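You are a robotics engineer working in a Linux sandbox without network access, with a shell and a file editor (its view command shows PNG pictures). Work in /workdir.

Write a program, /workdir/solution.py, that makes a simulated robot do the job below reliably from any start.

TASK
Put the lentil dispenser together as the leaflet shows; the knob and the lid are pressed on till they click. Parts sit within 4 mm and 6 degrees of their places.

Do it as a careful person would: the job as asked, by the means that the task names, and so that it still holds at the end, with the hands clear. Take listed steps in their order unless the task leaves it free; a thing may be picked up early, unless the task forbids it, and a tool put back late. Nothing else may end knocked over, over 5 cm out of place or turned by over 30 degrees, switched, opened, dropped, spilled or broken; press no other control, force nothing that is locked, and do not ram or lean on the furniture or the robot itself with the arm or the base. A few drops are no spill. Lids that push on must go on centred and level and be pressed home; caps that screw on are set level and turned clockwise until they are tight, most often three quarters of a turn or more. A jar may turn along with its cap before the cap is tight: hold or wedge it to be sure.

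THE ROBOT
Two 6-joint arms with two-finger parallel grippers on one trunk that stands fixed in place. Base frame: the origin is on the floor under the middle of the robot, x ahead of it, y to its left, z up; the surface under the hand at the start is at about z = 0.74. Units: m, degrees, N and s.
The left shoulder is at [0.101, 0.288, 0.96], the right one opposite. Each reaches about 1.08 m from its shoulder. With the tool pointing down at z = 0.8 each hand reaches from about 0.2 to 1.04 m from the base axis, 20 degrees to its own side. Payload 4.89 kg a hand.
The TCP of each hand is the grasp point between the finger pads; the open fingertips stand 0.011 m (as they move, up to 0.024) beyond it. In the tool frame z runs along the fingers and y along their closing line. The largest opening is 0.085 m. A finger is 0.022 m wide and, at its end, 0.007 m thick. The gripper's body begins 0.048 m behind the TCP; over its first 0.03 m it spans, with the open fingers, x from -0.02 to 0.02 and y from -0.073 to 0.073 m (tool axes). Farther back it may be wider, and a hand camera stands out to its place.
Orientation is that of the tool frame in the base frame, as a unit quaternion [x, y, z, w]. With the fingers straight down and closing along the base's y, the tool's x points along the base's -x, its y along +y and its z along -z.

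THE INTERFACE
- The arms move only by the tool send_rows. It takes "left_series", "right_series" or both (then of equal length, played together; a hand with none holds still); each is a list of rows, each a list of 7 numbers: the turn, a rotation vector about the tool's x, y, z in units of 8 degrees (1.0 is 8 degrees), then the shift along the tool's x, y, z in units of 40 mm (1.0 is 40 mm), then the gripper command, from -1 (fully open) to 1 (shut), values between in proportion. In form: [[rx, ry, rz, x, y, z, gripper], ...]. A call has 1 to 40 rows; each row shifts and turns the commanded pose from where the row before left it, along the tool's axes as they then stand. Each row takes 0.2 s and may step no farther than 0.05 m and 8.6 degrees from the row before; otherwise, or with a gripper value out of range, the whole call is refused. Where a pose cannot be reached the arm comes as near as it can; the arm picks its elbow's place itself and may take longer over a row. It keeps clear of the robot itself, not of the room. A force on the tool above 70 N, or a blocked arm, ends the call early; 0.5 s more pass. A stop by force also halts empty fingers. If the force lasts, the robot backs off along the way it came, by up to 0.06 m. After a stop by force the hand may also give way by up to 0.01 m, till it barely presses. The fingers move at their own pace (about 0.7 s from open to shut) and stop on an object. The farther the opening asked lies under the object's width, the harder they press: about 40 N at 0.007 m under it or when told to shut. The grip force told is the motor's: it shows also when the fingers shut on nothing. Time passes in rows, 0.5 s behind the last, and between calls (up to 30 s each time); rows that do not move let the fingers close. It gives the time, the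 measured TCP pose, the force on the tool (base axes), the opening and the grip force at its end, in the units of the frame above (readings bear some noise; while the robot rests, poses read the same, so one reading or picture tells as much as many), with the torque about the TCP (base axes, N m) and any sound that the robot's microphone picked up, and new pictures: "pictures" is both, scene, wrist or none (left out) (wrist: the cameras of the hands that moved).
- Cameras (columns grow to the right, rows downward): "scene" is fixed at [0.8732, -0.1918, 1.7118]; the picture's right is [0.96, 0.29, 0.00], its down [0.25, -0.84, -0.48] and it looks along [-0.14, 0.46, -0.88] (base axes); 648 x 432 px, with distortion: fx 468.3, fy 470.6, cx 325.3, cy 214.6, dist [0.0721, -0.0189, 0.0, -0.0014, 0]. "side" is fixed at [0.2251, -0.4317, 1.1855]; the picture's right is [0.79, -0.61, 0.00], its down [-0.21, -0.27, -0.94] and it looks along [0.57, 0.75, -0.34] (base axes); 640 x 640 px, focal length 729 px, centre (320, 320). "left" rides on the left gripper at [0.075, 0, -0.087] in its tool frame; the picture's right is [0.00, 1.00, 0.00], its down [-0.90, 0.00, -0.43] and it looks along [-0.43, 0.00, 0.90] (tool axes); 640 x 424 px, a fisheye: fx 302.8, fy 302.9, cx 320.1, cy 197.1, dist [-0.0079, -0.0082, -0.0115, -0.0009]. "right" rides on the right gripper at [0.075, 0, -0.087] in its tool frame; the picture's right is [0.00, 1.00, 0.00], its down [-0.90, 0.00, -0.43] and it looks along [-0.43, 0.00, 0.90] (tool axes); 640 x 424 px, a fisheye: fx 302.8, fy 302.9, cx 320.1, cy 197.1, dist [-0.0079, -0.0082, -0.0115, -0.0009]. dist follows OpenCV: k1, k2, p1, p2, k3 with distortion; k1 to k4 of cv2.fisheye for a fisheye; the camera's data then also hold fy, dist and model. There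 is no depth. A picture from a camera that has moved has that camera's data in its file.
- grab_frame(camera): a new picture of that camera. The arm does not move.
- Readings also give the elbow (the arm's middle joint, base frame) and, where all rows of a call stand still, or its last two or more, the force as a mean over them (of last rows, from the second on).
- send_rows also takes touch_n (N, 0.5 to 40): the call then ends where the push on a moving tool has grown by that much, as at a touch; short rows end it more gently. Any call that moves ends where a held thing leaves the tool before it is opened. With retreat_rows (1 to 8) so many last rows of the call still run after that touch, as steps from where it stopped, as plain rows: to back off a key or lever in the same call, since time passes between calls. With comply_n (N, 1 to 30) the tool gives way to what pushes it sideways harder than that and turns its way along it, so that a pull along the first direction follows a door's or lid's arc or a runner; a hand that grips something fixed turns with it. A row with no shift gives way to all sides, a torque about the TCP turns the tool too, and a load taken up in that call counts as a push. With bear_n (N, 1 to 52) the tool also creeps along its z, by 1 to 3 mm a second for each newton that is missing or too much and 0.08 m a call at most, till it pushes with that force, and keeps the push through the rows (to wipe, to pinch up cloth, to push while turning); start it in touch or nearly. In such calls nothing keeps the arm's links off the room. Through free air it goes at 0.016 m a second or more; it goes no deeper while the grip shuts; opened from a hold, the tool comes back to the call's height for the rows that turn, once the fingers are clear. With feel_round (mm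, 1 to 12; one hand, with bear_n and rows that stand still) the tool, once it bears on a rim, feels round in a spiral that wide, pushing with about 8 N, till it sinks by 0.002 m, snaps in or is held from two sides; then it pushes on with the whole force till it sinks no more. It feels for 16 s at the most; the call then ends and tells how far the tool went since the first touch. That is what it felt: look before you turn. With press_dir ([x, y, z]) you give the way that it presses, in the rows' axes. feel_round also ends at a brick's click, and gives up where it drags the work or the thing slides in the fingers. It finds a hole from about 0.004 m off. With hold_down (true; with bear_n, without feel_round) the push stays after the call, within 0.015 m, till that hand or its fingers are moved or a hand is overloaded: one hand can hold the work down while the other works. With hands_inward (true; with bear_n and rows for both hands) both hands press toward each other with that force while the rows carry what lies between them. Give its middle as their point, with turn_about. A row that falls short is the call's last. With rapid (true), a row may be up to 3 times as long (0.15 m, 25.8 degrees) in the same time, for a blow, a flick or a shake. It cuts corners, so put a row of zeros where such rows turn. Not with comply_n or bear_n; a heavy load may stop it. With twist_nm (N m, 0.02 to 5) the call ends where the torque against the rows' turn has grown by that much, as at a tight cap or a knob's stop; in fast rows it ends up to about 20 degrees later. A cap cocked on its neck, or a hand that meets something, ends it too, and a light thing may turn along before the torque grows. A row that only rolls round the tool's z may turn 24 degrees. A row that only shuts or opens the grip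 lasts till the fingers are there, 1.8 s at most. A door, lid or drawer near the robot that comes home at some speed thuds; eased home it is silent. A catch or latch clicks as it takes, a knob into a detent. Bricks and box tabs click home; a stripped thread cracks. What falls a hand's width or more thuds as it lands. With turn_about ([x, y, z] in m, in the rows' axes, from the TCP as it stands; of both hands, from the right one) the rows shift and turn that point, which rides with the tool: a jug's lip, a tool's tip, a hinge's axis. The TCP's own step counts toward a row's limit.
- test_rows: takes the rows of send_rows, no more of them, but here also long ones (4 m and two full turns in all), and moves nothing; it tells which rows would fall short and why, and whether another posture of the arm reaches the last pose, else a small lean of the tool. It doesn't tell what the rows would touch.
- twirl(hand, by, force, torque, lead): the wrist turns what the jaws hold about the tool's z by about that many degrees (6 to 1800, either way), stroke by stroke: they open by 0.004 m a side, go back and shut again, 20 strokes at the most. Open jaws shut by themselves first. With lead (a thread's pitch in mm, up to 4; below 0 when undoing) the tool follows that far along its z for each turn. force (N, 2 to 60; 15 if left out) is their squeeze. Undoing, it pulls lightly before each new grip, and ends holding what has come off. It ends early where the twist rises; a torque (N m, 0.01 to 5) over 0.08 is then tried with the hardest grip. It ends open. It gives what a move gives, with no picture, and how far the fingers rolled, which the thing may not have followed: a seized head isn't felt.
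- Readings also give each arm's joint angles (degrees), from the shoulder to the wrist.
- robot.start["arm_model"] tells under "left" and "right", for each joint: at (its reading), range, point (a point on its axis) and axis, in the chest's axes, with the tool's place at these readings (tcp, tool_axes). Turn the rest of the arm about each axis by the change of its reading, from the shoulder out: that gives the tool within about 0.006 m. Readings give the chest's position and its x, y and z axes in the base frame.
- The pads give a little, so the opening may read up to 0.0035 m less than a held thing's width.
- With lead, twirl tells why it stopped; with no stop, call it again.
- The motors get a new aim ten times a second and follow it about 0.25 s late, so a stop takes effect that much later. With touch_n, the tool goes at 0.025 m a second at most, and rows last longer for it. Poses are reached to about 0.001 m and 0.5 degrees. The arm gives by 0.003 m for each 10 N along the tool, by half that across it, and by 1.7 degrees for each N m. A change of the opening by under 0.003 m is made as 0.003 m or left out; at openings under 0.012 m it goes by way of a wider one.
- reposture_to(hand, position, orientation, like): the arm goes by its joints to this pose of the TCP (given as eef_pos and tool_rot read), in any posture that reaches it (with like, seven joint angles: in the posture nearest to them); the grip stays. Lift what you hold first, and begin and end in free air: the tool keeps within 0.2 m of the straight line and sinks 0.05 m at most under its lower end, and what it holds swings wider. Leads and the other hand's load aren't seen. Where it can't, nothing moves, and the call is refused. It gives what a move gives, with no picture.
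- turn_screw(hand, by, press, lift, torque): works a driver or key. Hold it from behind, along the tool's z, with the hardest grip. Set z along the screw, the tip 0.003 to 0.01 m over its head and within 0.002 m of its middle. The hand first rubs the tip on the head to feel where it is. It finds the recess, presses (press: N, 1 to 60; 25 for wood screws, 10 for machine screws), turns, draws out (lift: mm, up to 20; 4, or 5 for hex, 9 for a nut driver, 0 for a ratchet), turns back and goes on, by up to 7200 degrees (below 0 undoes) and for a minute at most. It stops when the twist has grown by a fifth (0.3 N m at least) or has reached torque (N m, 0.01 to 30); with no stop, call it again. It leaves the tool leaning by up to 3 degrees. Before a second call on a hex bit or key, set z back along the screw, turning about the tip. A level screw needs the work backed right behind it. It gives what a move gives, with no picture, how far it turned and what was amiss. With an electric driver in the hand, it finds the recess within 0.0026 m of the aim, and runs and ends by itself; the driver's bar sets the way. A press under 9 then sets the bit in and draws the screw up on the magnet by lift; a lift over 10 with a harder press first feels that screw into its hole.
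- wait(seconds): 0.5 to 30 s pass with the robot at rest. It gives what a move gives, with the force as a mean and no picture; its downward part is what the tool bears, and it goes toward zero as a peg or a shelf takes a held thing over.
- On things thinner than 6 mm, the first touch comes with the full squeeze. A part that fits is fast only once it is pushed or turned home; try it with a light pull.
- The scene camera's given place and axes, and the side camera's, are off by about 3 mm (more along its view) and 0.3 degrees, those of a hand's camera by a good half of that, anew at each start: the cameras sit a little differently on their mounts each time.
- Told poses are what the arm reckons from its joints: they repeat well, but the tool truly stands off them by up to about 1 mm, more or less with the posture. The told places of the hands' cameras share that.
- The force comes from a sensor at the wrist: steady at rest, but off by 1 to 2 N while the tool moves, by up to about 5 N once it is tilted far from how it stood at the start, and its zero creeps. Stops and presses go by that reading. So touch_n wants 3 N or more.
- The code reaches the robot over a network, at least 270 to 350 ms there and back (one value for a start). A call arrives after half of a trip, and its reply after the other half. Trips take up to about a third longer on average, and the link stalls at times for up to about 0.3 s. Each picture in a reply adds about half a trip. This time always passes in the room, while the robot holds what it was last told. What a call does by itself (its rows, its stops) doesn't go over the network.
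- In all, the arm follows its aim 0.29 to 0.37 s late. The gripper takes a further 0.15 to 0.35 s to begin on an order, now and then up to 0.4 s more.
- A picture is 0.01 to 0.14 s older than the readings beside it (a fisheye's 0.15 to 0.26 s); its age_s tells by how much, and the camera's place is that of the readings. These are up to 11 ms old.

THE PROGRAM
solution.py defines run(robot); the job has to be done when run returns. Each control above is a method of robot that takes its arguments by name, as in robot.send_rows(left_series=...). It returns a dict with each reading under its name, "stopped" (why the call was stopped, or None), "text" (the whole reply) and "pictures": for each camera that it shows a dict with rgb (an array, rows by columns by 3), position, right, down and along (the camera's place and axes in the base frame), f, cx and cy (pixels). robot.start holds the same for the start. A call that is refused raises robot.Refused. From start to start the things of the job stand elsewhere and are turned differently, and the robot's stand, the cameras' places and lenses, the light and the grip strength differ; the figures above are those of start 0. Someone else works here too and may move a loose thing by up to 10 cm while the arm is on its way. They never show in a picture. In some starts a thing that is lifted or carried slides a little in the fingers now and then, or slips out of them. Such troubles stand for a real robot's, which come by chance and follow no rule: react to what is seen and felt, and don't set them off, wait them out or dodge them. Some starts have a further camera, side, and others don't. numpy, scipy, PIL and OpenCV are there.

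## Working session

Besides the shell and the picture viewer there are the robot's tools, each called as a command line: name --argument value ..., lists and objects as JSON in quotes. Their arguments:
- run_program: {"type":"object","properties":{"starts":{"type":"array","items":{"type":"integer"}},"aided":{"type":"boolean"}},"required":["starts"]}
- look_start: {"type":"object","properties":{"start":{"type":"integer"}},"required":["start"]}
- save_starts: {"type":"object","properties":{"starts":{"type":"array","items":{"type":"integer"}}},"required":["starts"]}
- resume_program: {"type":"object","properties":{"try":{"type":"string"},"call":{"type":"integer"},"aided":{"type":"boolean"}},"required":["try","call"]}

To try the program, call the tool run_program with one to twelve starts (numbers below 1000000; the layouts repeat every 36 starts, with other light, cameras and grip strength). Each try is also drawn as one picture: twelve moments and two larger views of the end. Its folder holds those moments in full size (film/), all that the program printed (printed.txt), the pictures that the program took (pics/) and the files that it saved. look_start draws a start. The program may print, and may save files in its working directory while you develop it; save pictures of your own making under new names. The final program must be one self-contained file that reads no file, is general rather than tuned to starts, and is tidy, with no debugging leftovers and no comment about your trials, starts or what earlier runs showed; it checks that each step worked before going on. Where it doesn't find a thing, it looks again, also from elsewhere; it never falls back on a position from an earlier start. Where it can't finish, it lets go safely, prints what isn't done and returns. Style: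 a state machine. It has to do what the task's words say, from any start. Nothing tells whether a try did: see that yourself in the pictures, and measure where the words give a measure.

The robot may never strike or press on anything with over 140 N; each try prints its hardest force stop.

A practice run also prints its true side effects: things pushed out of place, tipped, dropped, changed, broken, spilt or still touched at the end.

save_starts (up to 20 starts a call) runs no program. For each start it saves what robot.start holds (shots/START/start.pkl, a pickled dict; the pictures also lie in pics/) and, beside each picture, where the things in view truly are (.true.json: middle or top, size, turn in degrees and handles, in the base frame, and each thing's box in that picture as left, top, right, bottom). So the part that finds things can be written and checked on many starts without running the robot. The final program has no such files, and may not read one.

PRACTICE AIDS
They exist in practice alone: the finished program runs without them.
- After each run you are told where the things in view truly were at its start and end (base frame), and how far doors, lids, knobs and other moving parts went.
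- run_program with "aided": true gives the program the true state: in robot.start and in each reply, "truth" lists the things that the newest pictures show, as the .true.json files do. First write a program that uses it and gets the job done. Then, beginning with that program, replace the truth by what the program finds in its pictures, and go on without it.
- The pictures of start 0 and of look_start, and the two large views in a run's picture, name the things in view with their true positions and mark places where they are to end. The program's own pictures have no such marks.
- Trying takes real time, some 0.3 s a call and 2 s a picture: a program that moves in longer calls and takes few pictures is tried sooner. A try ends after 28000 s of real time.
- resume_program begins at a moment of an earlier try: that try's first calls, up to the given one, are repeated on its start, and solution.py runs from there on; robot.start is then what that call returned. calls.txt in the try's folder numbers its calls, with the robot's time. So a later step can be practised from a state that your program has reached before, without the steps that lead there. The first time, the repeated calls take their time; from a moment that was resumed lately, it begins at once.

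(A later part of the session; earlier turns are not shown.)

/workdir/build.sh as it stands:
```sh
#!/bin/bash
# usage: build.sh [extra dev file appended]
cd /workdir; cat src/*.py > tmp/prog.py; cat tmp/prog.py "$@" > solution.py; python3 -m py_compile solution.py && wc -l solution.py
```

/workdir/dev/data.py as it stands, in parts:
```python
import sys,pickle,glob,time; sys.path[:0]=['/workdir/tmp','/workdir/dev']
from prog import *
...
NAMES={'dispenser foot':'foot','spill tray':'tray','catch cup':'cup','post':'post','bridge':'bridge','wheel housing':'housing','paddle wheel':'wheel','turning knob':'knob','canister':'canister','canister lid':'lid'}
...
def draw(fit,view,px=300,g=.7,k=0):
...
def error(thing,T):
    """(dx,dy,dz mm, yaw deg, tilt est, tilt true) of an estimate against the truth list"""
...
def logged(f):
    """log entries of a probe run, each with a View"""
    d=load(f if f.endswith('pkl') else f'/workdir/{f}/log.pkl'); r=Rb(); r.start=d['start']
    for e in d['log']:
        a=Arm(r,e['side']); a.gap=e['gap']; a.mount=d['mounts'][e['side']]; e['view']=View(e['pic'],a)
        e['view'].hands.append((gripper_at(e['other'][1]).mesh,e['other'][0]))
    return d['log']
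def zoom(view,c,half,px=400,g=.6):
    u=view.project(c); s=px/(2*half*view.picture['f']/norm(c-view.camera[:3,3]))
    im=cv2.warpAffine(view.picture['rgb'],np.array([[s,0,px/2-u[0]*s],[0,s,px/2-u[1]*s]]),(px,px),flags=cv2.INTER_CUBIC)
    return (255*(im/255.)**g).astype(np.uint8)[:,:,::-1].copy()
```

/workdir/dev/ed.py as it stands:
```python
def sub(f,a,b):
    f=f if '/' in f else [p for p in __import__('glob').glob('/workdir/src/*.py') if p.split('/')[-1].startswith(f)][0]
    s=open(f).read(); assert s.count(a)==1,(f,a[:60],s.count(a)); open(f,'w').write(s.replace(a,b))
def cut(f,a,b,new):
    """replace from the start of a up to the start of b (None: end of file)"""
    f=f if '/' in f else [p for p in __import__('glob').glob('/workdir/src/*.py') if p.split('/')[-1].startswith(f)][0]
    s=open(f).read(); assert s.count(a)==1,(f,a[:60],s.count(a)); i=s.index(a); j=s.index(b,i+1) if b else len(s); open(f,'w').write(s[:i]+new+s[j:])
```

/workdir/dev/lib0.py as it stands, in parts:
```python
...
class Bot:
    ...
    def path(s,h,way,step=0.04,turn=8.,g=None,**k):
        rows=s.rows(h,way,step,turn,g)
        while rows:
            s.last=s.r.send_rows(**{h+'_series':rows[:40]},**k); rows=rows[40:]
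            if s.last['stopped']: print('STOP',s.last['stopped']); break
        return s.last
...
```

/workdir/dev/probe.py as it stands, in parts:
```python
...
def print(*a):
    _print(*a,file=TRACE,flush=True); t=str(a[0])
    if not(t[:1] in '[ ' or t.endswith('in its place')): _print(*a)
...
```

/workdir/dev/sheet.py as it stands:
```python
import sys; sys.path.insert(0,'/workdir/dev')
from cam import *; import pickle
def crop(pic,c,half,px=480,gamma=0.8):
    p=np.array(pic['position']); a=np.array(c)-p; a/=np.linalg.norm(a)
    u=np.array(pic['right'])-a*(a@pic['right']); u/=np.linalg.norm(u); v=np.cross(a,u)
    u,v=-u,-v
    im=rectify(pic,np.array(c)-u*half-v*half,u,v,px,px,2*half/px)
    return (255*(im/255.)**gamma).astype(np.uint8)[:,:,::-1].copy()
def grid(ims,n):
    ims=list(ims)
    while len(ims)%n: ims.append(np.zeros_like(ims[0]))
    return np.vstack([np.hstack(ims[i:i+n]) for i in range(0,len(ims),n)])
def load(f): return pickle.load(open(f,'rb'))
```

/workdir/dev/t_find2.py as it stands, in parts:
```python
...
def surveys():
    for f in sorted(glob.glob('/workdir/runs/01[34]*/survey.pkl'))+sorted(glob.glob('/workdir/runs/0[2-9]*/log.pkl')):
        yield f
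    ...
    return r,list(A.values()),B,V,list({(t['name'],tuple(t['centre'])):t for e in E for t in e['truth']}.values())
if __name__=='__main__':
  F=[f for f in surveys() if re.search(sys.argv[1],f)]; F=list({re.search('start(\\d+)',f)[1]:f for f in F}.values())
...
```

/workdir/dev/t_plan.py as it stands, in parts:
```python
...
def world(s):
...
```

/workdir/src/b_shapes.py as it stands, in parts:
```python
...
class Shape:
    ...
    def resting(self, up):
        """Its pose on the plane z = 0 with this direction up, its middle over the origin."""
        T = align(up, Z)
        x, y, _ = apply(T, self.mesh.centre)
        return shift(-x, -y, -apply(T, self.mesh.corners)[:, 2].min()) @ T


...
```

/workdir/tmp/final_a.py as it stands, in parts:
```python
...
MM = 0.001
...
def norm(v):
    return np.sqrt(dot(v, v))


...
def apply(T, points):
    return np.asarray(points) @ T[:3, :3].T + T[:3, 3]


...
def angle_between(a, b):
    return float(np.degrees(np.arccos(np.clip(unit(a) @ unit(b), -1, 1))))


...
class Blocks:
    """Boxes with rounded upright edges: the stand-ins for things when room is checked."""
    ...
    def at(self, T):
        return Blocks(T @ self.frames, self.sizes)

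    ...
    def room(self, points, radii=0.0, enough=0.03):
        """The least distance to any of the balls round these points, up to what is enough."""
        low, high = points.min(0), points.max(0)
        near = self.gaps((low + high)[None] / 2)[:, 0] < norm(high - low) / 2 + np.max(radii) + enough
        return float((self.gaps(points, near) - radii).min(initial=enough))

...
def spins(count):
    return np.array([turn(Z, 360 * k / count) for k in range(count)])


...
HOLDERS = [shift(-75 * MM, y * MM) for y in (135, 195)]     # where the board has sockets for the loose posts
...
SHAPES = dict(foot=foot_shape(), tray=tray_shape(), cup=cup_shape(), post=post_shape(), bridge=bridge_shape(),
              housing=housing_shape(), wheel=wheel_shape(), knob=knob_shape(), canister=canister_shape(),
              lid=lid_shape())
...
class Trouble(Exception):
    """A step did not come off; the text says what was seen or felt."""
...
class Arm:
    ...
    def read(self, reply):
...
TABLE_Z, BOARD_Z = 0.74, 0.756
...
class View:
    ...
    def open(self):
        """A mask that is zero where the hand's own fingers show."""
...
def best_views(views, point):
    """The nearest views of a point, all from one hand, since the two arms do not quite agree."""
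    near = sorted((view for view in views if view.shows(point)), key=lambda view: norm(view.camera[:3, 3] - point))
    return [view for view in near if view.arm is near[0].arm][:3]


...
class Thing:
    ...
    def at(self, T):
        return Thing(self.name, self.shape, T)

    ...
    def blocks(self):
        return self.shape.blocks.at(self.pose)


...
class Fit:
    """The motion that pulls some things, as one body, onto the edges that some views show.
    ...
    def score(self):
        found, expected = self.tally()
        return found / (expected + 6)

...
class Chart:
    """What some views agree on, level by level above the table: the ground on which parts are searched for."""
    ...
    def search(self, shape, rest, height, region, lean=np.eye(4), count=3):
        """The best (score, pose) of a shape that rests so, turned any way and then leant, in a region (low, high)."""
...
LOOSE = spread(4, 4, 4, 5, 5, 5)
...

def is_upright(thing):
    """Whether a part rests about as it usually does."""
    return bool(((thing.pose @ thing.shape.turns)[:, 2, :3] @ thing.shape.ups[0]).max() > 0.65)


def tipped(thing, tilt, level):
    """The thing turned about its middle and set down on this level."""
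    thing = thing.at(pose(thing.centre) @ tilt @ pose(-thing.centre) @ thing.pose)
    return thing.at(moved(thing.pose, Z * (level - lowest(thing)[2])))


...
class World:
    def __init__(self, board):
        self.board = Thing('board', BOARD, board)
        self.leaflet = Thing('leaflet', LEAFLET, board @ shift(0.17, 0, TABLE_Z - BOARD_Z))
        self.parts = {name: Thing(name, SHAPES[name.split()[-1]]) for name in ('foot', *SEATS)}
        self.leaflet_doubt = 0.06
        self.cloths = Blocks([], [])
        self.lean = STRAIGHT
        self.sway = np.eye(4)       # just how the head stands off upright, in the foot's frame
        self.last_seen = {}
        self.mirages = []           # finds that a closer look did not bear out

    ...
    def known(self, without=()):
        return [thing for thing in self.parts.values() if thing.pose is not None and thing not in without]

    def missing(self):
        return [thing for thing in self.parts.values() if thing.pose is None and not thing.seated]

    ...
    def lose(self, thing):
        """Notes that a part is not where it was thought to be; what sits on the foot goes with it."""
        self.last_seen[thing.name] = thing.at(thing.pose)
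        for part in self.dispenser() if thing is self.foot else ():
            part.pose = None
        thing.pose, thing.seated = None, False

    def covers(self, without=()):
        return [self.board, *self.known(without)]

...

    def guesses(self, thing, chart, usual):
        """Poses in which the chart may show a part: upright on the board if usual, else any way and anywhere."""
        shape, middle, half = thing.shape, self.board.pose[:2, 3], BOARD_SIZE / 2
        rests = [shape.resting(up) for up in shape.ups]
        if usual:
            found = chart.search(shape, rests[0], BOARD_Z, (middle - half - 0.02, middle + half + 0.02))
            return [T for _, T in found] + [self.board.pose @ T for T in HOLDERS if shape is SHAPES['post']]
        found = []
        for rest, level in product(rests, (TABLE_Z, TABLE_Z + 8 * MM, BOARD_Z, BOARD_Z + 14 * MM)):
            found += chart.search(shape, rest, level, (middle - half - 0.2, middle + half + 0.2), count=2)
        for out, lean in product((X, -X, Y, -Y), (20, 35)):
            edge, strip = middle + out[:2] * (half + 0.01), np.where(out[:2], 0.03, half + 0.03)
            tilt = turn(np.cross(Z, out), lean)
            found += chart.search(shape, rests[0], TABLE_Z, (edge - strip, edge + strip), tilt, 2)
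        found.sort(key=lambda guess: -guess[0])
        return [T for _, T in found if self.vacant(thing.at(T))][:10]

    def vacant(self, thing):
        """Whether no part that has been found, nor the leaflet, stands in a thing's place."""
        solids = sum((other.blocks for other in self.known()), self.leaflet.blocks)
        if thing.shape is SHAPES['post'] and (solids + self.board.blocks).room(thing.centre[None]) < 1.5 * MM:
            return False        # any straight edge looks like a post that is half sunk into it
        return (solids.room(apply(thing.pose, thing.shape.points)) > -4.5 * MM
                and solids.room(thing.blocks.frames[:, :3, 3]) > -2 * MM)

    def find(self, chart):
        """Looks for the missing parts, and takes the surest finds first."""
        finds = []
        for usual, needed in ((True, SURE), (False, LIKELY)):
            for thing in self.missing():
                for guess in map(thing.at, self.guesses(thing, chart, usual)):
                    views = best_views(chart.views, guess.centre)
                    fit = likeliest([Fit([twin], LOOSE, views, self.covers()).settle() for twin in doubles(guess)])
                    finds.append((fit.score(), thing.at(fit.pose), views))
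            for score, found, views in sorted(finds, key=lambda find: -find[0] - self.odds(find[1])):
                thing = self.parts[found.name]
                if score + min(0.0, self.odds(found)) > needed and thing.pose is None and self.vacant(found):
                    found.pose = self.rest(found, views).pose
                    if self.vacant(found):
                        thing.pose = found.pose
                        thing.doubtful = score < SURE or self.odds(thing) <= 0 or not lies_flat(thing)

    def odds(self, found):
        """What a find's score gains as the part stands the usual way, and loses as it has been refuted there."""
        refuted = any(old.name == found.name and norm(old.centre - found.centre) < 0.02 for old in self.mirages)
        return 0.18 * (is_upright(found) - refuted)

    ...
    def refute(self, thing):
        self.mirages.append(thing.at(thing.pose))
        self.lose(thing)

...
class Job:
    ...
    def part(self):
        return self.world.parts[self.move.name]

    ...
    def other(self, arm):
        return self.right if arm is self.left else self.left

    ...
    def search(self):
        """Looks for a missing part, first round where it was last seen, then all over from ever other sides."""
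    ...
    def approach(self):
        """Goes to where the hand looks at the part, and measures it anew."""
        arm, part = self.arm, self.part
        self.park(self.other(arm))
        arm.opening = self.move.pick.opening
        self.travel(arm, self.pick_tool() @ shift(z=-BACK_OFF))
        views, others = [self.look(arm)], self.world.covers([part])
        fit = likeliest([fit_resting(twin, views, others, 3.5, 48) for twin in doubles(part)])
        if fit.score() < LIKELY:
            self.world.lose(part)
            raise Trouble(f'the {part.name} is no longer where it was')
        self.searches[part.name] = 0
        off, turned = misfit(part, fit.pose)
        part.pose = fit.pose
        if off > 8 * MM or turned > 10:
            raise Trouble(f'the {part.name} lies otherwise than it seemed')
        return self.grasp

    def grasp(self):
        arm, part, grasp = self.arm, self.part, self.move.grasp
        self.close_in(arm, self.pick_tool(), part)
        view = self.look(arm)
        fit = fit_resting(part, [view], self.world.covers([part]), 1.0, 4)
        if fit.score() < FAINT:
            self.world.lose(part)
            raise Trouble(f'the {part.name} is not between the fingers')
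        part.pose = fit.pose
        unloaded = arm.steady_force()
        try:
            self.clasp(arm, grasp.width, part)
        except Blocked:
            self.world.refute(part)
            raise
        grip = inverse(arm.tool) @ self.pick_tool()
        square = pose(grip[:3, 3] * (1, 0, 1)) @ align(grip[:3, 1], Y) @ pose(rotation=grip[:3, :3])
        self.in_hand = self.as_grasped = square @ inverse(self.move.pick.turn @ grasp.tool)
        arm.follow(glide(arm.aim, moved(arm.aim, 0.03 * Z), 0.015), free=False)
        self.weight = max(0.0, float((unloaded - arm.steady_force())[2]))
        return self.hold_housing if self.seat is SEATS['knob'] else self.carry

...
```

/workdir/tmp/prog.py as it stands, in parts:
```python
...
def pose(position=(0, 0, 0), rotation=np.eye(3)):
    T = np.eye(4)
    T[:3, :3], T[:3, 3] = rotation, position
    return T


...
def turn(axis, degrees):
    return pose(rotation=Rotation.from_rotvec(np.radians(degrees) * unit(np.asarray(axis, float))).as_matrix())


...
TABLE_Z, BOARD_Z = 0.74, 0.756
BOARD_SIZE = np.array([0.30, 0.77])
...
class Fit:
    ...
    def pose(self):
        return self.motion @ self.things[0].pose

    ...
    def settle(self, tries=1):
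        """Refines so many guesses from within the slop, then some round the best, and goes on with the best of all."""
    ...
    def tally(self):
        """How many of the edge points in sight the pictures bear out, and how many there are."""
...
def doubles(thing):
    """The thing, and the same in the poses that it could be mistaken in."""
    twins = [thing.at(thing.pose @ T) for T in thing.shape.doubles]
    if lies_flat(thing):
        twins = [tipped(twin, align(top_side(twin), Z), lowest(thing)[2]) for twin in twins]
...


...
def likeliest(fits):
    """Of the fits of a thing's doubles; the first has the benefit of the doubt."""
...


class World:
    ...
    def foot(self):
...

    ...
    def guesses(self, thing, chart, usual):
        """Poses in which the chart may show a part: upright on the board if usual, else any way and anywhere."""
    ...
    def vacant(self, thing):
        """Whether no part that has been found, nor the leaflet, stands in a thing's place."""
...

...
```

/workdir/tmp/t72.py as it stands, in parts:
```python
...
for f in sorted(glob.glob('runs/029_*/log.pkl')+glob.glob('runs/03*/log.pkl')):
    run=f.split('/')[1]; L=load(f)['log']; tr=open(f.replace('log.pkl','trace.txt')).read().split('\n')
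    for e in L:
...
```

```bash
cd /workdir; cp -r src tmp/src_ctx_d; ./build.sh >/dev/null; cp tmp/final_a.py solution.py; cat > dev/t_search.py <<'E'
"""re-runs the logged searches (dropped or moved parts): t_search.py REGEX k n"""
import sys; sys.path[:0]=['/workdir/dev']
from data import *
np.set_printoptions(suppress=True,precision=0)
def world_of(d):
    w=World(d['board']); w.leaflet.pose=d['leaflet']; w.leaflet_doubt=d['doubt']; w.cloths=Blocks(*d['cloths']); w.sway=d.get('sway',np.eye(4))
    w.last_seen={k:w.parts[k].at(p) for k,p in d['last_seen'].items()}
    for k,v in d['parts'].items(): vars(w.parts[k]).update(v)
    return w
def episodes(rx):
    for f in sorted(glob.glob('/workdir/runs/0[2-9]*/log.pkl')):
        if not re.search(rx,f) or 'search' not in open(f.replace('log.pkl','trace.txt')).read(): continue
        S=load(f)['snaps']; L=logged(f); seen=set()
        for a,b in zip(S,S[1:]):
            E=[e for e in L if a['n']<e['n']<=b['n']]
            if a['state']=='search' and E and E[0]['truth']:
                T=list({(t['name'],tuple(t['centre'])):t for e in E for t in e['truth']}.values())
                yield f.split('/')[3]+f":{a['n']}",a,[e['view'] for e in E],T
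if __name__=='__main__':
  for i,(tag,snap,V,T) in enumerate(episodes(sys.argv[1])):
    if i%int(sys.argv[3])!=int(sys.argv[2]): continue
    try: W=world_of(snap)
    except Exception as e: print(tag,'old'); continue
    M=W.missing(); t0=time.time(); W.find(Chart(V,W.board.pose)); out=f'{tag} {len(V)}v {time.time()-t0:.0f}s'
    for p in M:
        tt=[t for t in T if NAMES.get(t['name'])==p.name.split()[-1]]
        if p.pose is None: out+=f" {p.name}:MISSING {[(t['centre'],t['tilt']) for t in tt]}"; continue
        e=error(p,T); sc=Fit([p],LOOSE,best_views(V,p.centre),W.covers([p])).score()
        out+=f' {p.name} {sc*100:.0f}'+'?'*bool(p.doubtful)+(' unseen' if e is None else (' !' if norm(e[:3])>6 else ' ')+str(e.round()))
    print(out,flush=True)
E
(timeout 560 python3 dev/t_search.py . 0 2 > tmp/s0.txt 2>&1 & timeout 560 python3 dev/t_search.py . 1 2 > tmp/s1.txt 2>&1; wait); cat tmp/s0.txt tmp/s1.txt | sort | cut -c1-200 | tee tmp/s_before.txt
```

```text
                                              ~~~~^^^^^^^^^^^^^^^^^^^^^^^^^^^^^^^^^^
                                              ~~~~^^^^^^^^^^^^^^^^^^^^^^^^^^^^^^^^^^
                            ~~~~~~~~~^^^^^^^^^^^^^^^^^^^^^^^
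                            ~~~~~~~~~^^^^^^^^^^^^^^^^^^^^^^^
    for i,(tag,snap,V,T) in enumerate(episodes(sys.argv[1])):
    for i,(tag,snap,V,T) in enumerate(episodes(sys.argv[1])):
    if not re.search(rx,f) or 'search' not in open(f.replace('log.pkl','trace.txt')).read(): continue
    if not re.search(rx,f) or 'search' not in open(f.replace('log.pkl','trace.txt')).read(): continue
  File "/workdir/dev/t_search.py", line 12, in episodes
  File "/workdir/dev/t_search.py", line 12, in episodes
  File "/workdir/dev/t_search.py", line 20, in <module>
  File "/workdir/dev/t_search.py", line 20, in <module>
FileNotFoundError: [Errno 2] No such file or directory: '/workdir/runs/020_start24/trace.txt'
FileNotFoundError: [Errno 2] No such file or directory: '/workdir/runs/020_start24/trace.txt'
Traceback (most recent call last):
Traceback (most recent call last):
```

```bash
cd /workdir; sed -i "s|if not re.search(rx,f) or 'search' not in open(f.replace('log.pkl','trace.txt')).read(): continue|if not re.search(rx,f) or 'search' not in ''.join(open(g).read() for g in glob.glob(f.replace('log.pkl','[tp]r*.txt'))): continue|" dev/t_search.py
(timeout 560 python3 dev/t_search.py . 0 2 > tmp/s0.txt 2>&1 & timeout 560 python3 dev/t_search.py . 1 2 > tmp/s1.txt 2>&1; wait); cat tmp/s0.txt tmp/s1.txt | sort | cut -c1-200 | tee tmp/s_before.txt
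```

```text
025_start1:127 3v 2s bridge 68? [-1.  0.  3. -0. 10.  8.]
025_start9:130 3v 2s cup 31? ![  46. -248.  -20.    0.    0.   86.]
025_start9:137 9v 4s cup 59? ![  48. -257.  -20.    0.  180.   86.]
025_start9:156 9v 4s cup 60? ![169. 525.   4.   0.  95.  86.]
025_start9:93 3v 2s cup 60? [ 3. -1.  4.  0. 95. 86.]
026_start15:155 3v 2s bridge 68? [ 1. -0.  2.  0.  9.  8.]
026_start17:151 3v 1s first post 77 [-1. -2.  0.  6.  0.  0.]
026_start17:252 3v 1s wheel 77 [-1. -1. -0.  0. 90. 90.]
026_start26:112 9v 4s tray 45? ![ 11.  -2.   1.   2. 176.  20.]
026_start26:136 3v 2s lid 74 ![-8.  4. 16. -1.  0.  0.]
026_start26:60 3v 4s tray:MISSING [([0.833, 0.493, 0.944], 0), ([0.825, 0.478, 0.944], 1), ([0.836, 0.466, 0.943], 0)]
026_start26:66 9v 6s tray:MISSING [([0.5, 0.6, 1.038], 0), ([0.746, 0.205, 0.953], 0), ([0.728, 0.275, 0.953], 0), ([0.73, 0.34, 0.953], 0), ([0.728, 0.637, 0.953], 0), ([0.726, 0.657, 0.953], 0), ([0
029_start80:255 3v 1s knob 61 [-4.  2. -0.  0.  0.  0.]
030_start107:110 3v 1s first post 56 [ 1.  0. -0. -3.  0.  0.]
030_start107:255 3v 1s wheel 79 [ 0.  0. -0. -0. 90. 90.]
030_start107:265 9v 3s wheel 77 [-3. -0. -0.  0. 90. 90.]
030_start107:389 3v 1s lid 90 [-2. -2.  0. -0.  0.  0.]
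030_start110:130 3v 1s second post 42 [-3.  4. -0.  2.  0.  0.]
030_start110:156 3v 1s second post 52 [-2.  1.  0. -5.  0.  0.]
030_start110:209 3v 1s bridge 60 [-3. -1.  0.  0.  0.  0.]
030_start110:297 3v 1s knob 66 [ 2. -3. -0.  0.  0.  0.]
030_start111:138 3v 1s second post 36 ![-134. -109.  -30.  -10.    0.    0.]
030_start111:216 3v 2s bridge 72? [ 0. -1.  3.  0. 10.  8.]
030_start111:346 3v 1s knob 78 [ 1. -1. -0.  0.  0.  0.]
030_start111:69 3v 1s cup 75 [ 0. -0.  0.  0.  0.  0.]
030_start113:227 3v 4s housing 82? [-1. -0.  0. -9. 90. 90.]
030_start113:392 3v 1s canister 84 [-3.  2.  0. -0.  0.  0.]
030_start113:437 3v 1s lid 94 [-3.  2.  0.  0.  0.  0.]
030_start113:73 3v 1s cup 87 [1. 0. 0. 0. 0. 0.]
030_start114:215 3v 1s housing 75 [-0.  0.  0. -0.  0.  0.]
030_start114:338 3v 1s canister 84 [-2.  1.  0.  0.  0.  0.]
030_start114:90 3v 1s cup 88 [ 1. -0.  0.  0.  0.  0.]
030_start115:129 3v 1s second post 59 [-0. -1.  0. -4.  0.  0.]
030_start115:173 3v 1s bridge 66 [ 1. -1.  0. -0.  0.  0.]
030_start115:271 3v 1s knob 70 [-1.  2.  0.  0.  0.  0.]
030_start115:335 3v 1s canister 84 [ 0. -3.  0. -0.  0.  0.]
030_start118:217 3v 3s housing 84? [-0. -0.  0.  1. 90. 90.]
030_start118:278 3v 1s wheel 81 [-0. -1. -0.  1. 90. 90.]
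030_start118:530 3v 1s knob 74? ![  4.  -3. -14.   0. 173. 180.]
030_start118:683 3v 2s canister 80 [ 1. -2.  0. -0.  0.  0.]
030_start118:91 3v 1s cup 60 [-2. -0.  0.  0.  0.  0.]
030_start119:131 3v 1s second post 56 [-0.  2. -0.  0.  0.  0.]
030_start119:180 3v 1s bridge 66 [1. 1. 0. 0. 0. 0.]
030_start119:281 3v 1s knob 74 [ 0.  1. -0.  0.  0.  0.]
030_start120:207 3v 2s housing 66 [0. 1. 0. 1. 0. 0.]
030_start120:91 3v 1s cup 77 [1. 1. 0. 0. 0. 0.]
031_start110:135 3v 1s second post 52 [-1. -3. -0.  1.  0.  0.]
031_start110:158 3v 1s second post 48? ![ 55. -47. -37. -27.  90.   0.]
031_start110:170 9v 3s second post 51 [-2. -2. -0. -4.  0.  0.]
031_start110:211 3v 1s second post 45? [-0. -3.  0. -1.  0.  0.]
031_start45:56 3v 1s tray 56 [-2.  3.  0.  1.  0.  0.]
031_start49:196 3v 1s wheel 74 [-1.  1. -0. -0. 90. 90.]
031_start50:329 3v 1s lid 93 [ 2.  0.  0. -0.  0.  0.]
031_start50:46 3v 2s tray 69 [-1.  1.  0.  0.  0.  0.]
031_start52:148 3v 1s housing 72 [-1. -0.  0. -0.  0.  0.]
031_start52:318 3v 2s lid 52? ![ -8.   1.   0.   1. 180.   0.]
031_start54:32 3v 1s foot 81 [ 1. -1. -0. -0.  0.  0.]
031_start58:48 3v 1s tray 66 [-0.  1.  0.  0.  0.  0.]
031_start58:91 3v 1s cup 52 [ 1. -1. -0.  0.  0.  0.]
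031_start59:323 3v 1s lid 83 [ 2.  1.  0. -0.  0.  0.]
032_start63:321 3v 3s canister 50? ![-4.  6. 20.  1.  2. 90.]
032_start63:52 3v 1s tray 72 [-1.  2.  0. -0.  0.  0.]
032_start68:375 3v 2s lid:MISSING [([0.029, 0.364, 0.016], 153)]
032_start68:382 9v 4s lid:MISSING [([0.029, 0.364, 0.016], 153)]
032_start68:401 9v 4s lid 53? ![ 557. -452.  748.    9.   19.  153.]
032_start68:426 9v 3s lid:MISSING [([0.029, 0.364, 0.016], 153)]
032_start84:151 3v 4s bridge 71 [-1. -0.  0. -1.  0.  0.]
032_start96:186 3v 1s wheel 79 [-2. -0. -0.  0. 90. 90.]
033_start122:238 3v 1s knob 76 [-3.  1. -0.  0.  0.  0.]
033_start123:285 3v 1s knob 73 [ 2. -0. -0.  0.  0.  0.]
033_start126:201 3v 1s wheel 74 [ 0. -2. -0. -0. 90. 90.]
033_start126:343 3v 1s lid 94 [ 2. -1.  0. -0.  0.  0.]
033_start128:65 3v 1s tray 70 [-1.  0.  0. -0.  0.  0.]
035_start111:201 3v 4s bridge 46 ![150. -45.  -9. -46.  48.  29.]
035_start111:211 9v 6s bridge 50 ![148.  16.  -9. -48.  48.  29.]
035_start111:235 9v 6s bridge 52 ![-132. -193.   -9.  -47.   48.   29.]
035_start111:259 9v 6s bridge 80? ![130.  17.  21. -47.  47.  29.]
035_start123:221 3v 1s bridge 60 [-1.  0.  0. -0.  0.  0.]
035_start123:28 3v 3s housing:MISSING [([0.98, -0.02, 0.768], 90)]
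035_start123:34 9v 6s housing:MISSING [([0.98, -0.02, 0.768], 90)]
035_start123:54 9v 5s housing 67? [ 4. -0.  0. 25. 90. 90.]
035_start132:198 3v 1s wheel 77 [-1.  1. -0.  0. 90. 90.]
035_start132:63 3v 1s cup 98 [-1.  1.  0.  0.  0.  0.]
035_start59:147 3v 1s bridge 53 [ 0. -1.  0. -0.  0.  0.]
035_start59:171 3v 1s bridge 59 [-0. -1. -0.  0.  0.  0.]
035_start59:351 3v 3s canister 70? [-0. -1.  0.  1. 90. 90.]
```

```bash
cd /workdir; cat > tmp/t7.py <<'E'
import sys; sys.path[:0]=['/workdir/dev']
from t_search import *
for tag,snap,V,T in episodes('035_start111'):
    W=world_of(snap); ch=Chart(V,W.board.pose); p=W.parts['bridge']; sh=p.shape
    middle,half=W.board.pose[:2,3],BOARD_SIZE/2; found=[]; t0=time.time()
    for b,lean in product(range(0,360,45),(15,30)):
        for s,Tt in ch.search(sh,sh.resting(Z),BOARD_Z,(middle-half,middle+half),turn(turn(Z,b)[:3,0],lean),2): found.append((s,b,lean,Tt))
    found.sort(key=lambda f:-f[0]); print(tag,time.time()-t0)
    for s,b,lean,Tt in found[:6]:
        g=p.at(Tt); vs=best_views(V,g.centre); f=Fit([g],LOOSE,vs,W.covers()).settle(); f2=Fit([g],LOOSE,vs,W.covers()).settle(8)
        print('  ',round(s,3),b,lean,error(g,T),W.vacant(g),round(f.score(),2),round(f2.score(),2),error(p.at(f2.pose),T),W.vacant(p.at(f2.pose)))
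    print('   old',[(round(Fit([p.at(G)],LOOSE,best_views(V,p.at(G).centre),W.covers()).settle().score(),2),int(norm(error(p.at(G),T)[:3]))) for G in W.guesses(p,ch,False)])
E
python3 tmp/t7.py
```

```text
035_start111:201 1.4062130451202393
   0.506 135 30 [-1. -2.  0. -2. 30. 29.] True 0.73 0.73 [ 1.  0.  3. -0. 30. 29.] True
   0.426 135 15 [ 3. -1. -0.  1. 15. 29.] True 0.51 0.51 [ 1. -0.  1.  1. 21. 29.] True
   0.357 180 15 [ 1. -0. 10. -1. 15. 29.] True 0.28 0.41 [ 4.  2. 11.  2. 17. 29.] True
   0.325 315 15 [ 4.  3. -0.  1. 15. 29.] False 0.46 0.46 [ 4.  3.  0. -0. 10. 29.] False
   0.32 90 15 [-1.  2. 11.  0. 15. 29.] True 0.4 0.49 [ 0.  3.  7.  0. 16. 29.] True
   0.297 270 15 [ 6.  5. 11.  3. 15. 29.] True 0.41 0.41 [ 6.  4. 12.  2. 15. 29.] True
   old [(np.float64(0.53), 150), (np.float64(0.45), 157), (np.float64(0.41), 145), (np.float64(0.51), 138), (np.float64(0.48), 20), (np.float64(0.38), 11), (np.float64(0.3), 170), (np.float64(0.32), 13), (np.float64(0.3), 173), (np.float64(0.24), 175)]
035_start111:211 1.9481914043426514
   0.432 135 30 [-1. -2.  0. -2. 30. 29.] True 0.79 0.79 [ 0. -1.  1. -0. 29. 29.] True
   0.345 135 15 [ 0. -1. -1. -2. 15. 29.] True 0.6 0.6 [ 1. -0. -1. -1. 18. 29.] True
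   0.318 180 15 [  51. -460.    0.   37.   15.   29.] False 0.24 0.29 [  51. -467.    3.   36.   11.   29.] False
   0.309 270 15 [  53. -460.   -1.  -47.   15.   29.] False 0.33 0.35 [  55. -464.   -1.  -49.   12.   29.] False
   0.298 0 15 [  51. -460.    0.   49.   15.   29.] False 0.25 0.28 [  52. -463.    2.   44.   14.   29.] False
   0.282 270 30 [  56. -463.    0.  -47.   30.   29.] False 0.29 0.34 [  53. -464.   -2.  -49.   30.   29.] False
   old [(np.float64(0.8), 142), (np.float64(0.64), 137), (np.float64(0.77), 145), (np.float64(0.79), 130), (np.float64(0.77), 150), (np.float64(0.76), 154), (np.float64(0.31), 467), (np.float64(0.35), 21), (np.float64(0.29), 338), (np.float64(0.18), 465)]
035_start111:235 1.9880168437957764
   0.409 135 30 [ 2. -2.  0. -2. 30. 29.] True 0.69 0.69 [ 2. -1.  2. -0. 28. 29.] True
   0.33 0 15 [  56. -463.   -1.   43.   15.   29.] False 0.25 0.28 [  55. -463.   -1.   41.   12.   29.] False
   0.328 0 30 [  56. -463.    0.   43.   30.   29.] False 0.24 0.3 [  55. -458.    1.   42.   29.   29.] False
   0.324 270 15 [  56. -465.   -0.  -50.   15.   29.] False 0.39 0.35 [  55. -463.   -0.  -50.   15.   29.] False
   0.323 90 15 [  56. -465.   -0.  -50.   15.   29.] False 0.36 0.36 [  56. -463.   -0.  -51.   14.   29.] False
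   0.323 180 15 [  56. -465.   -0.   40.   15.   29.] False 0.3 0.31 [  55. -464.   -0.   39.   11.   29.] False
   old [(np.float64(0.2), 185), (np.float64(0.24), 197), (np.float64(0.65), 233), (np.float64(0.38), 466), (np.float64(0.33), 192), (np.float64(0.47), 171), (np.float64(0.4), 21), (np.float64(0.2), 462), (np.float64(0.24), 462), (np.float64(0.19), 221)]
035_start111:259 1.7560882568359375
   0.435 135 30 [-1. -2.  0. -2. 30. 29.] True 0.79 0.79 [ 1. -1.  1. -1. 29. 29.] True
   0.348 135 15 [ 3. -1. -1. -2. 15. 29.] True 0.6 0.6 [ 1. -0. -1. -1. 18. 29.] True
   0.318 180 15 [  51. -460.    0.   37.   15.   29.] False 0.25 0.29 [  51. -467.    3.   36.   11.   29.] False
   0.312 270 15 [  53. -460.   -1.  -47.   15.   29.] False 0.31 0.37 [  55. -464.   -1.  -51.   12.   29.] False
   0.306 0 15 [  51. -463.    0.   49.   15.   29.] False 0.26 0.28 [  51. -464.    2.   45.   14.   29.] False
   0.291 270 30 [  56. -463.    0.  -47.   30.   29.] False 0.28 0.36 [  52. -464.   -2.  -49.   30.   29.] False
   old [(np.float64(0.81), 133), (np.float64(0.8), 142), (np.float64(0.76), 132), (np.float64(0.77), 150), (np.float64(0.75), 154), (np.float64(0.77), 148), (np.float64(0.33), 469), (np.float64(0.35), 21), (np.float64(0.3), 338), (np.float64(0.16), 465)]
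```

```bash
cd /workdir; cat > tmp/t8.py <<'E'
import sys; sys.path[:0]=['/workdir/dev']
from t_search import *
ims=[]
for tag,snap,V,T in list(episodes('035_start111'))[1:3]:
    W=world_of(snap); ch=Chart(V,W.board.pose); p=W.parts['bridge']; sh=p.shape
    print(W.board.pose[:3,3]*1e3,W.leaflet.pose[:3,3]*1e3)
    G=W.guesses(p,ch,False)
    for g in ([G[0],G[2]] if not ims else [G[2]]):
        g=p.at(g); vs=best_views(V,g.centre); f=Fit([g],LOOSE,vs,W.covers()).settle(); print(len(vs),f.tally(),g.centre*1e3,g.pose[:3,2]*100,f.twist*1e3)
        ims+=[draw(f,v,400) for v in vs]+[np.zeros((400,400,3),np.uint8)]*(3-len(vs))
cv2.imwrite('/workdir/tmp/v.png',np.vstack([np.hstack(ims[i:i+3]) for i in range(0,len(ims),3)]))
E
python3 tmp/t8.py
```

```text
[774. 319. 756.] [949. 345. 743.]
1 (np.float64(146.3451312169206), np.float64(177.80000000000004)) [917. 426. 777.] [74. -1. 67.] [  1.  -1.   1.  10. -14.  -1.]
1 (np.float64(143.2740038289363), np.float64(180.4)) [917. 444. 777.] [74. -1. 67.] [ 2.  0.  2.  4. -5.  9.]
[774. 319. 756.] [949. 345. 743.]
1 (np.float64(71.85301037816635), np.float64(104.80000000000001)) [644. 216. 769.] [-74.  -1.  67.] [ -1.  -0.   1. -11. -46. -12.]
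```

View /workdir/tmp/v.png

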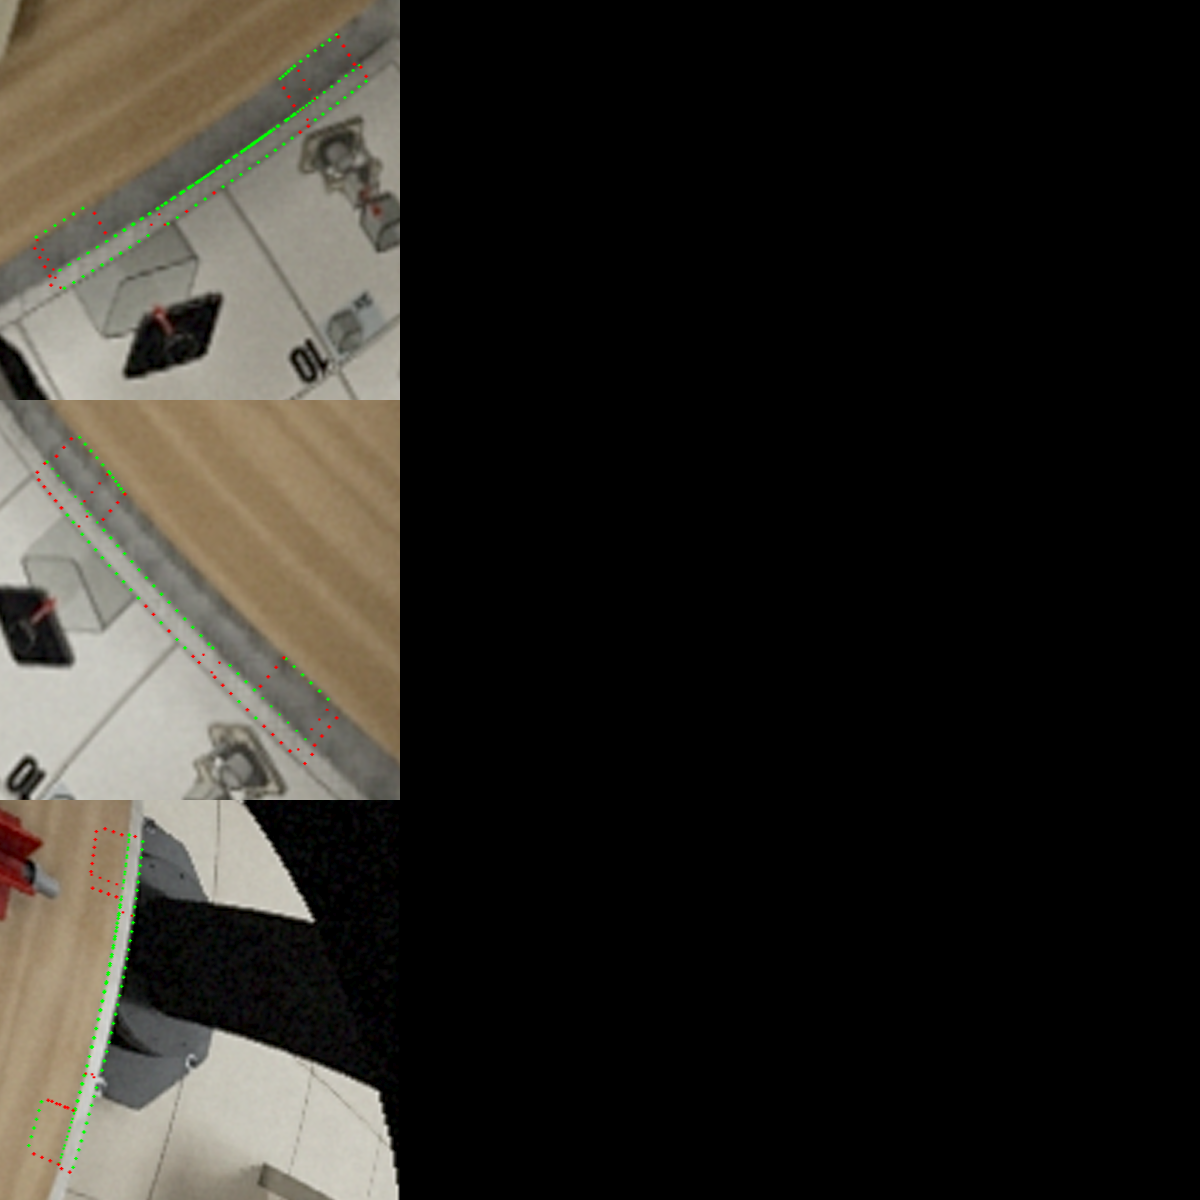

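```bash
cd /workdir; cat > tmp/e1.py <<'E'
import sys; sys.path[:0]=['/workdir/dev']
from ed import *
cut('e','def is_upright(thing):','def tipped(','''def is_upright(thing, leeway=49):
    """Whether a part rests as it usually does, within so many degrees."""
    return min(angle_between(T[:3, :3] @ thing.shape.ups[0], Z) for T in thing.pose @ thing.shape.turns) < leeway


''')
cut('e','    def guesses(self','    def vacant(','''    def guesses(self, thing, chart, usual):
        """A part as the chart may show it: upright on the board if usual, else lying or leaning in any way."""
        shape, middle, half = thing.shape, self.board.pose[:2, 3], BOARD_SIZE / 2
        rests, on_board = [shape.resting(up) for up in shape.ups], (middle - half - 0.02, middle + half + 0.02)
        if usual:
            poses = [T for _, T in chart.search(shape, rests[0], BOARD_Z, on_board)]
            return list(map(thing.at, poses + [self.board.pose @ T for T in HOLDERS if shape is SHAPES['post']]))
        found = []
        for rest, level in product(rests, (TABLE_Z, TABLE_Z + 8 * MM, BOARD_Z, BOARD_Z + 14 * MM)):
            found += chart.search(shape, rest, level, (middle - half - 0.2, middle + half + 0.2), count=2)
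        for out, lean in product((X, -X, Y, -Y), (20, 35)):
            edge, strip = middle + out[:2] * (half + 0.01), np.where(out[:2], 0.03, half + 0.03)
            tilt = turn(np.cross(Z, out), lean)
            found += chart.search(shape, rests[0], TABLE_Z, (edge - strip, edge + strip), tilt, 2)
        props = sum((other.blocks for other in self.known()), Blocks(self.board.blocks.frames[1:], self.board.blocks.sizes[1:]))
        for rest, T, lean in product(rests, spins(8), (16, 32)):
            found += [(score, T) for score, T in chart.search(shape, rest, BOARD_Z, on_board, turn(T[:3, 0], lean), 2)
                      if props.room(apply(T, shape.points)) < 5 * MM]
        kept = []
        for _, T in sorted(found, key=lambda guess: -guess[0]):
            guess = thing.at(T)
            if sum(norm(guess.centre - other.centre) < 0.025 for other in kept) < 3 and self.vacant(guess):
                kept.append(guess)
        return kept[:12]

''')
sub('e',"for guess in map(thing.at, self.guesses(thing, chart, usual)):","for guess in self.guesses(thing, chart, usual):")
sub('e',"return 0.18 * (is_upright(found) - refuted)","return 0.18 * (is_upright(found, 40) - refuted)")
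sub('g',"""            self.world.lose(part)
            raise Trouble(f'the {part.name} is no longer where it was')""","""            self.world.refute(part)
            raise Trouble(f'the {part.name} is no longer where it was')""")
E
python3 tmp/e1.py; sed -n '/def angle_between/,/^$/p' src/a_base.py; ./build.sh >/dev/null; cp tmp/final_a.py solution.py
(timeout 570 python3 dev/t_search.py . 0 2 > tmp/s0.txt 2>&1 & timeout 570 python3 dev/t_search.py . 1 2 > tmp/s1.txt 2>&1; wait); cat tmp/s0.txt tmp/s1.txt | sort | cut -c1-150 > tmp/s_after.txt; diff <(sed 's/ [0-9]*s / /' tmp/s_before.txt| cut -c1-100) <(sed 's/ [0-9]*s / /' tmp/s_after.txt| cut -c1-100); awk '{print $3}' tmp/s_after.txt | sort -n | tail -3
```

```text
def angle_between(a, b):
    return float(np.degrees(np.arccos(np.clip(unit(a) @ unit(b), -1, 1))))

3,4c3,4
< 025_start9:137 9v cup 59? ![  48. -257.  -20.    0.  180.   86.]
< 025_start9:156 9v cup 60? ![169. 525.   4.   0.  95.  86.]
---
> 025_start9:137 9v cup 38? ![165. 529.   4.   0.  95.  86.]
> 025_start9:156 9v cup 75? ![167. 536.   4.   0.  95.  86.]
9c9
< 026_start26:112 9v tray 45? ![ 11.  -2.   1.   2. 176.  20.]
---
> 026_start26:112 9v tray 61? [ 1. -1. -3. -0. 24. 20.]
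11c11
< 026_start26:60 3v tray:MISSING [([0.833, 0.493, 0.944], 0), ([0.825, 0.478, 0.944], 1), ([0.836, 0.4
---
> 026_start26:60 3v tray 42? ![  38.   70. -164.  -24.   26.    0.]
22c22
< 030_start111:138 3v second post 36 ![-134. -109.  -30.  -10.    0.    0.]
---
> 030_start111:138 3v second post 41 ![-134. -117.  -30.  -10.    0.    0.]
48c48
< 031_start110:158 3v second post 48? ![ 55. -47. -37. -27.  90.   0.]
---
> 031_start110:158 3v second post 46? ![-39.  97.  -4.  -5.  32.   0.]
56c56
< 031_start52:318 3v lid 52? ![ -8.   1.   0.   1. 180.   0.]
---
> 031_start52:318 3v lid 45? ![ -96. -212.    5.   -6.   35.    0.]
61c61
< 032_start63:321 3v canister 50? ![-4.  6. 20.  1.  2. 90.]
---
> 032_start63:321 3v canister 39? [-1.  3. -0.  1.  0. 90.]
74,77c74,77
< 035_start111:201 3v bridge 46 ![150. -45.  -9. -46.  48.  29.]
< 035_start111:211 9v bridge 50 ![148.  16.  -9. -48.  48.  29.]
< 035_start111:235 9v bridge 52 ![-132. -193.   -9.  -47.   48.   29.]
< 035_start111:259 9v bridge 80? ![130.  17.  21. -47.  47.  29.]
---
> 035_start111:201 3v bridge 73? [ 1.  0.  4. -0. 30. 29.]
> 035_start111:211 9v bridge 79? [ 1. -1.  1. -0. 28. 29.]
> 035_start111:235 9v bridge 69? [ 3. -2.  2. -0. 29. 29.]
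> 035_start111:259 9v bridge 79? [ 1. -1.  1. -0. 28. 29.]
79c79
< 035_start123:28 3v housing:MISSING [([0.98, -0.02, 0.768], 90)]
---
> 035_start123:28 3v housing 45? ![-150.  451.   32.  -71.   74.   90.]
10s
10s
10s
```

```bash
cd /workdir; cat > tmp/t9.py <<'E'
import sys; sys.path[:0]=['/workdir/dev']
from t_search import *
ims=[]
for want in sys.argv[1:]:
  for tag,snap,V,T in episodes(want.split(':')[0]+'/'):
    if tag!=want: continue
    W=world_of(snap); ch=Chart(V,W.board.pose); p=W.missing()[0]
    tt=[t for t in T if NAMES.get(t['name'])==p.name.split()[-1]]; print(tag,p.name,[(t['centre'],t['tilt'],t['yaw']) for t in tt],'board',W.board.pose[:3,3]*1e3,'foot',W.foot.pose[:3,3]*1e3,'last',W.last_seen[p.name].centre*1e3)
    t=max(tt,key=lambda t:min(norm(k.centre-t['centre']) for k in W.known()))
    for u in (True,False):
      for g in W.guesses(p,ch,u):
        vs=best_views(V,g.centre); f=likeliest([Fit([x],LOOSE,vs,W.covers()).settle() for x in doubles(g)]); print('   ',u,len(vs),round(f.score(),2),error(p.at(f.pose),[t]),W.vacant(p.at(f.pose)))
    vs=best_views(V,np.array(t['centre'])) or V[:3]
    ims+=[zoom(v,np.array(t['centre']),.09,300) for v in vs]+[np.zeros((300,300,3),np.uint8)]*(3-len(vs))
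cv2.imwrite('/workdir/tmp/v.png',np.vstack([np.hstack(ims[i:i+3]) for i in range(0,len(ims),3)]))
E
python3 tmp/t9.py 031_start52:318 030_start111:138 031_start110:158 025_start9:137
```

```text
031_start52:318 lid [([0.872, 0.118, 0.769], 0, 164.0)] board [771. 285. 756.] foot [818. 277. 756.] last [772. 171. 993.]
    True 1 0.45 [-1.  1.  0.  1.  0.  0.] True
    True 1 0.0 [-58. 160.   0.  -2.   0.   0.] False
    True 1 0.0 [-63. 142.   0.  -2.   0.   0.] False
    False 1 0.45 [-1.  1.  0.  1.  0.  0.] True
    False 1 0.42 [ 0. -3. -7.  2.  2.  0.] True
    False 1 0.51 [ -0.  -0. -13.   1. 179.   0.] True
    False 1 0.17 [-275.   93.    2.   16.   30.    0.] True
    False 1 0.16 [-275.   70.    2.   16.   30.    0.] True
    False 1 0.29 [-296.   67.   -4.   16.   20.    0.] True
    False 1 0.31 [ -61. -246.    0.  -18.   21.    0.] True
    False 1 0.46 [ -97. -213.    5.   -6.   35.    0.] True
    False 1 0.2 [ -75. -237.    8.   33.   34.    0.] True
    False 1 0.25 [ -44. -254.   -3.   -3.   19.    0.] True
    False 1 0.17 [-273.   67.   -4.   22.   24.    0.] True
    False 0 0.0 [-273.  543.    4.   27.   35.    0.] True
030_start111:138 second post [([0.736, 0.392, 0.812], 0, -80.0), ([0.776, 0.459, 0.761], 90, -95.0)] board [775. 319. 756.] foot [747. 334. 755.] last [712. 460. 949.]
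    True 1 0.29 [ -46. -146.   37.    6.    1.   90.] False
    True 1 0.19 [ 31. 160.  37. -25.   1.  90.] True
    True 1 0.3 [-31. -73.  37.  35.   0.  90.] False
    True 1 0.14 [-77.  -5.  37.   5.   1.  90.] True
    True 1 0.14 [-76.  56.  37.   5.   1.  90.] True
    False 1 0.69 [ 0. -1.  1. 44. 89. 90.] True
    False 1 0.72 [-4. -5. 14. 22. 92. 90.] True
    False 1 0.42 [-18.   1.   1.  21.  90.  90.] True
    False 1 0.52 [  18. -112.   14.  -17.   90.   90.] True
    False 1 0.32 [ 18. -80.  18. -39.  66.  90.] True
    False 1 0.32 [ 25. -85.   3.   5.  93.  90.] True
    False 1 0.28 [ 167. -154.   52.  -25.    0.   90.] True
    False 1 0.23 [ 36. 163.  29. -25.   1.  90.] True
    False 1 0.19 [ 31. 160.  37. -25.   1.  90.] True
    False 1 0.4 [ 53. 179.  33. -23.  32.  90.] True
    False 1 0.14 [  38. -240.   37.  -24.   16.   90.] True
    False 1 0.6 [-176. -183.   21.    5.    3.   90.] True
031_start110:158 second post [([0.793, 0.355, 0.812], 0, -80.0), ([0.775, 0.407, 0.798], 0, -86.0)] board [820. 316. 756.] foot [800. 297. 755.] last [786. 349. 918.]
    True 1 0.19 [-41.  66.  -0.  -4.   2.   0.] True
    True 1 0.27 [-1. -1. -0. -4.  1.  0.] True
    True 1 0.15 [  84. -203.   -0.  -34.    2.    0.] True
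    True 1 0.22 [-31.  44.  -0.  -4.   1.   0.] True
    True 1 0.17 [-31. 105.   0.  -4.   0.   0.] True
    False 1 0.38 [-40.  81.  -0.  -4.  15.   0.] True
    False 1 0.37 [-24.  89.  -3.  -9.  32.   0.] True
    False 1 0.44 [-39.  97.  -4.  -4.  32.   0.] True
    False 1 0.19 [-41.  66.  -0.  -4.   2.   0.] True
    False 1 0.25 [-44.  62.  14.  -4.   1.   0.] True
    False 1 0.09 [-23.  58.  -3.   1.  32.   0.] True
    False 1 0.27 [-0. -1. -8. -4.  0.  0.] True
    False 1 0.27 [-1. -1. -0. -4.  1.  0.] True
    False 1 0.47 [ 73. -99. -23. -37.  90.   0.] True
    False 1 0.09 [ 109. -186.   -4.  -31.   31.    0.] True
    False 1 0.24 [ 82. -69. -37.  32.  90.   0.] True
    False 1 0.39 [ 71. -71. -19.  41.  65.   0.] True
025_start9:137 cup [([0.745, 0.107, 0.781], 86, 2.0)] board [773. 319. 756.] foot [774. 318. 755.] last [750. 108. 785.]
    True 1 0.31 [ 21. 209.  -4.   0.   0.  86.] False
    True 1 0.38 [96. 68. -4.  0.  1. 86.] False
    True 1 0.26 [-26.  87.  -5.   0.   1.  86.] False
    False 1 0.53 [165. 529.   2.   0.  88.  86.] True
    False 1 0.46 [160. 537.   7.   0.  76.  86.] True
    False 1 0.41 [150. 543.   5.   0. 117.  86.] True
    False 1 0.32 [  51. -256.  -20.    0.    1.   86.] True
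    False 1 0.51 [  45. -255.  -12.    0.  180.   86.] True
    False 1 0.46 [  59. -267.   -4.    0.  178.   86.] True
    False 1 0.28 [  22. -240.   -4.    0.    3.   86.] True
    False 1 0.49 [  54. -264.    9.    0.  179.   86.] True
    False 1 0.33 [  38. -242.    9.    0.  178.   86.] True
    False 1 0.27 [177. 525.   3.   0. 166.  86.] True
    False 1 0.43 [183. 161. -10.   0.  38.  86.] False
    False 1 0.29 [142. 559.   7.   0. 148.  86.] True
```

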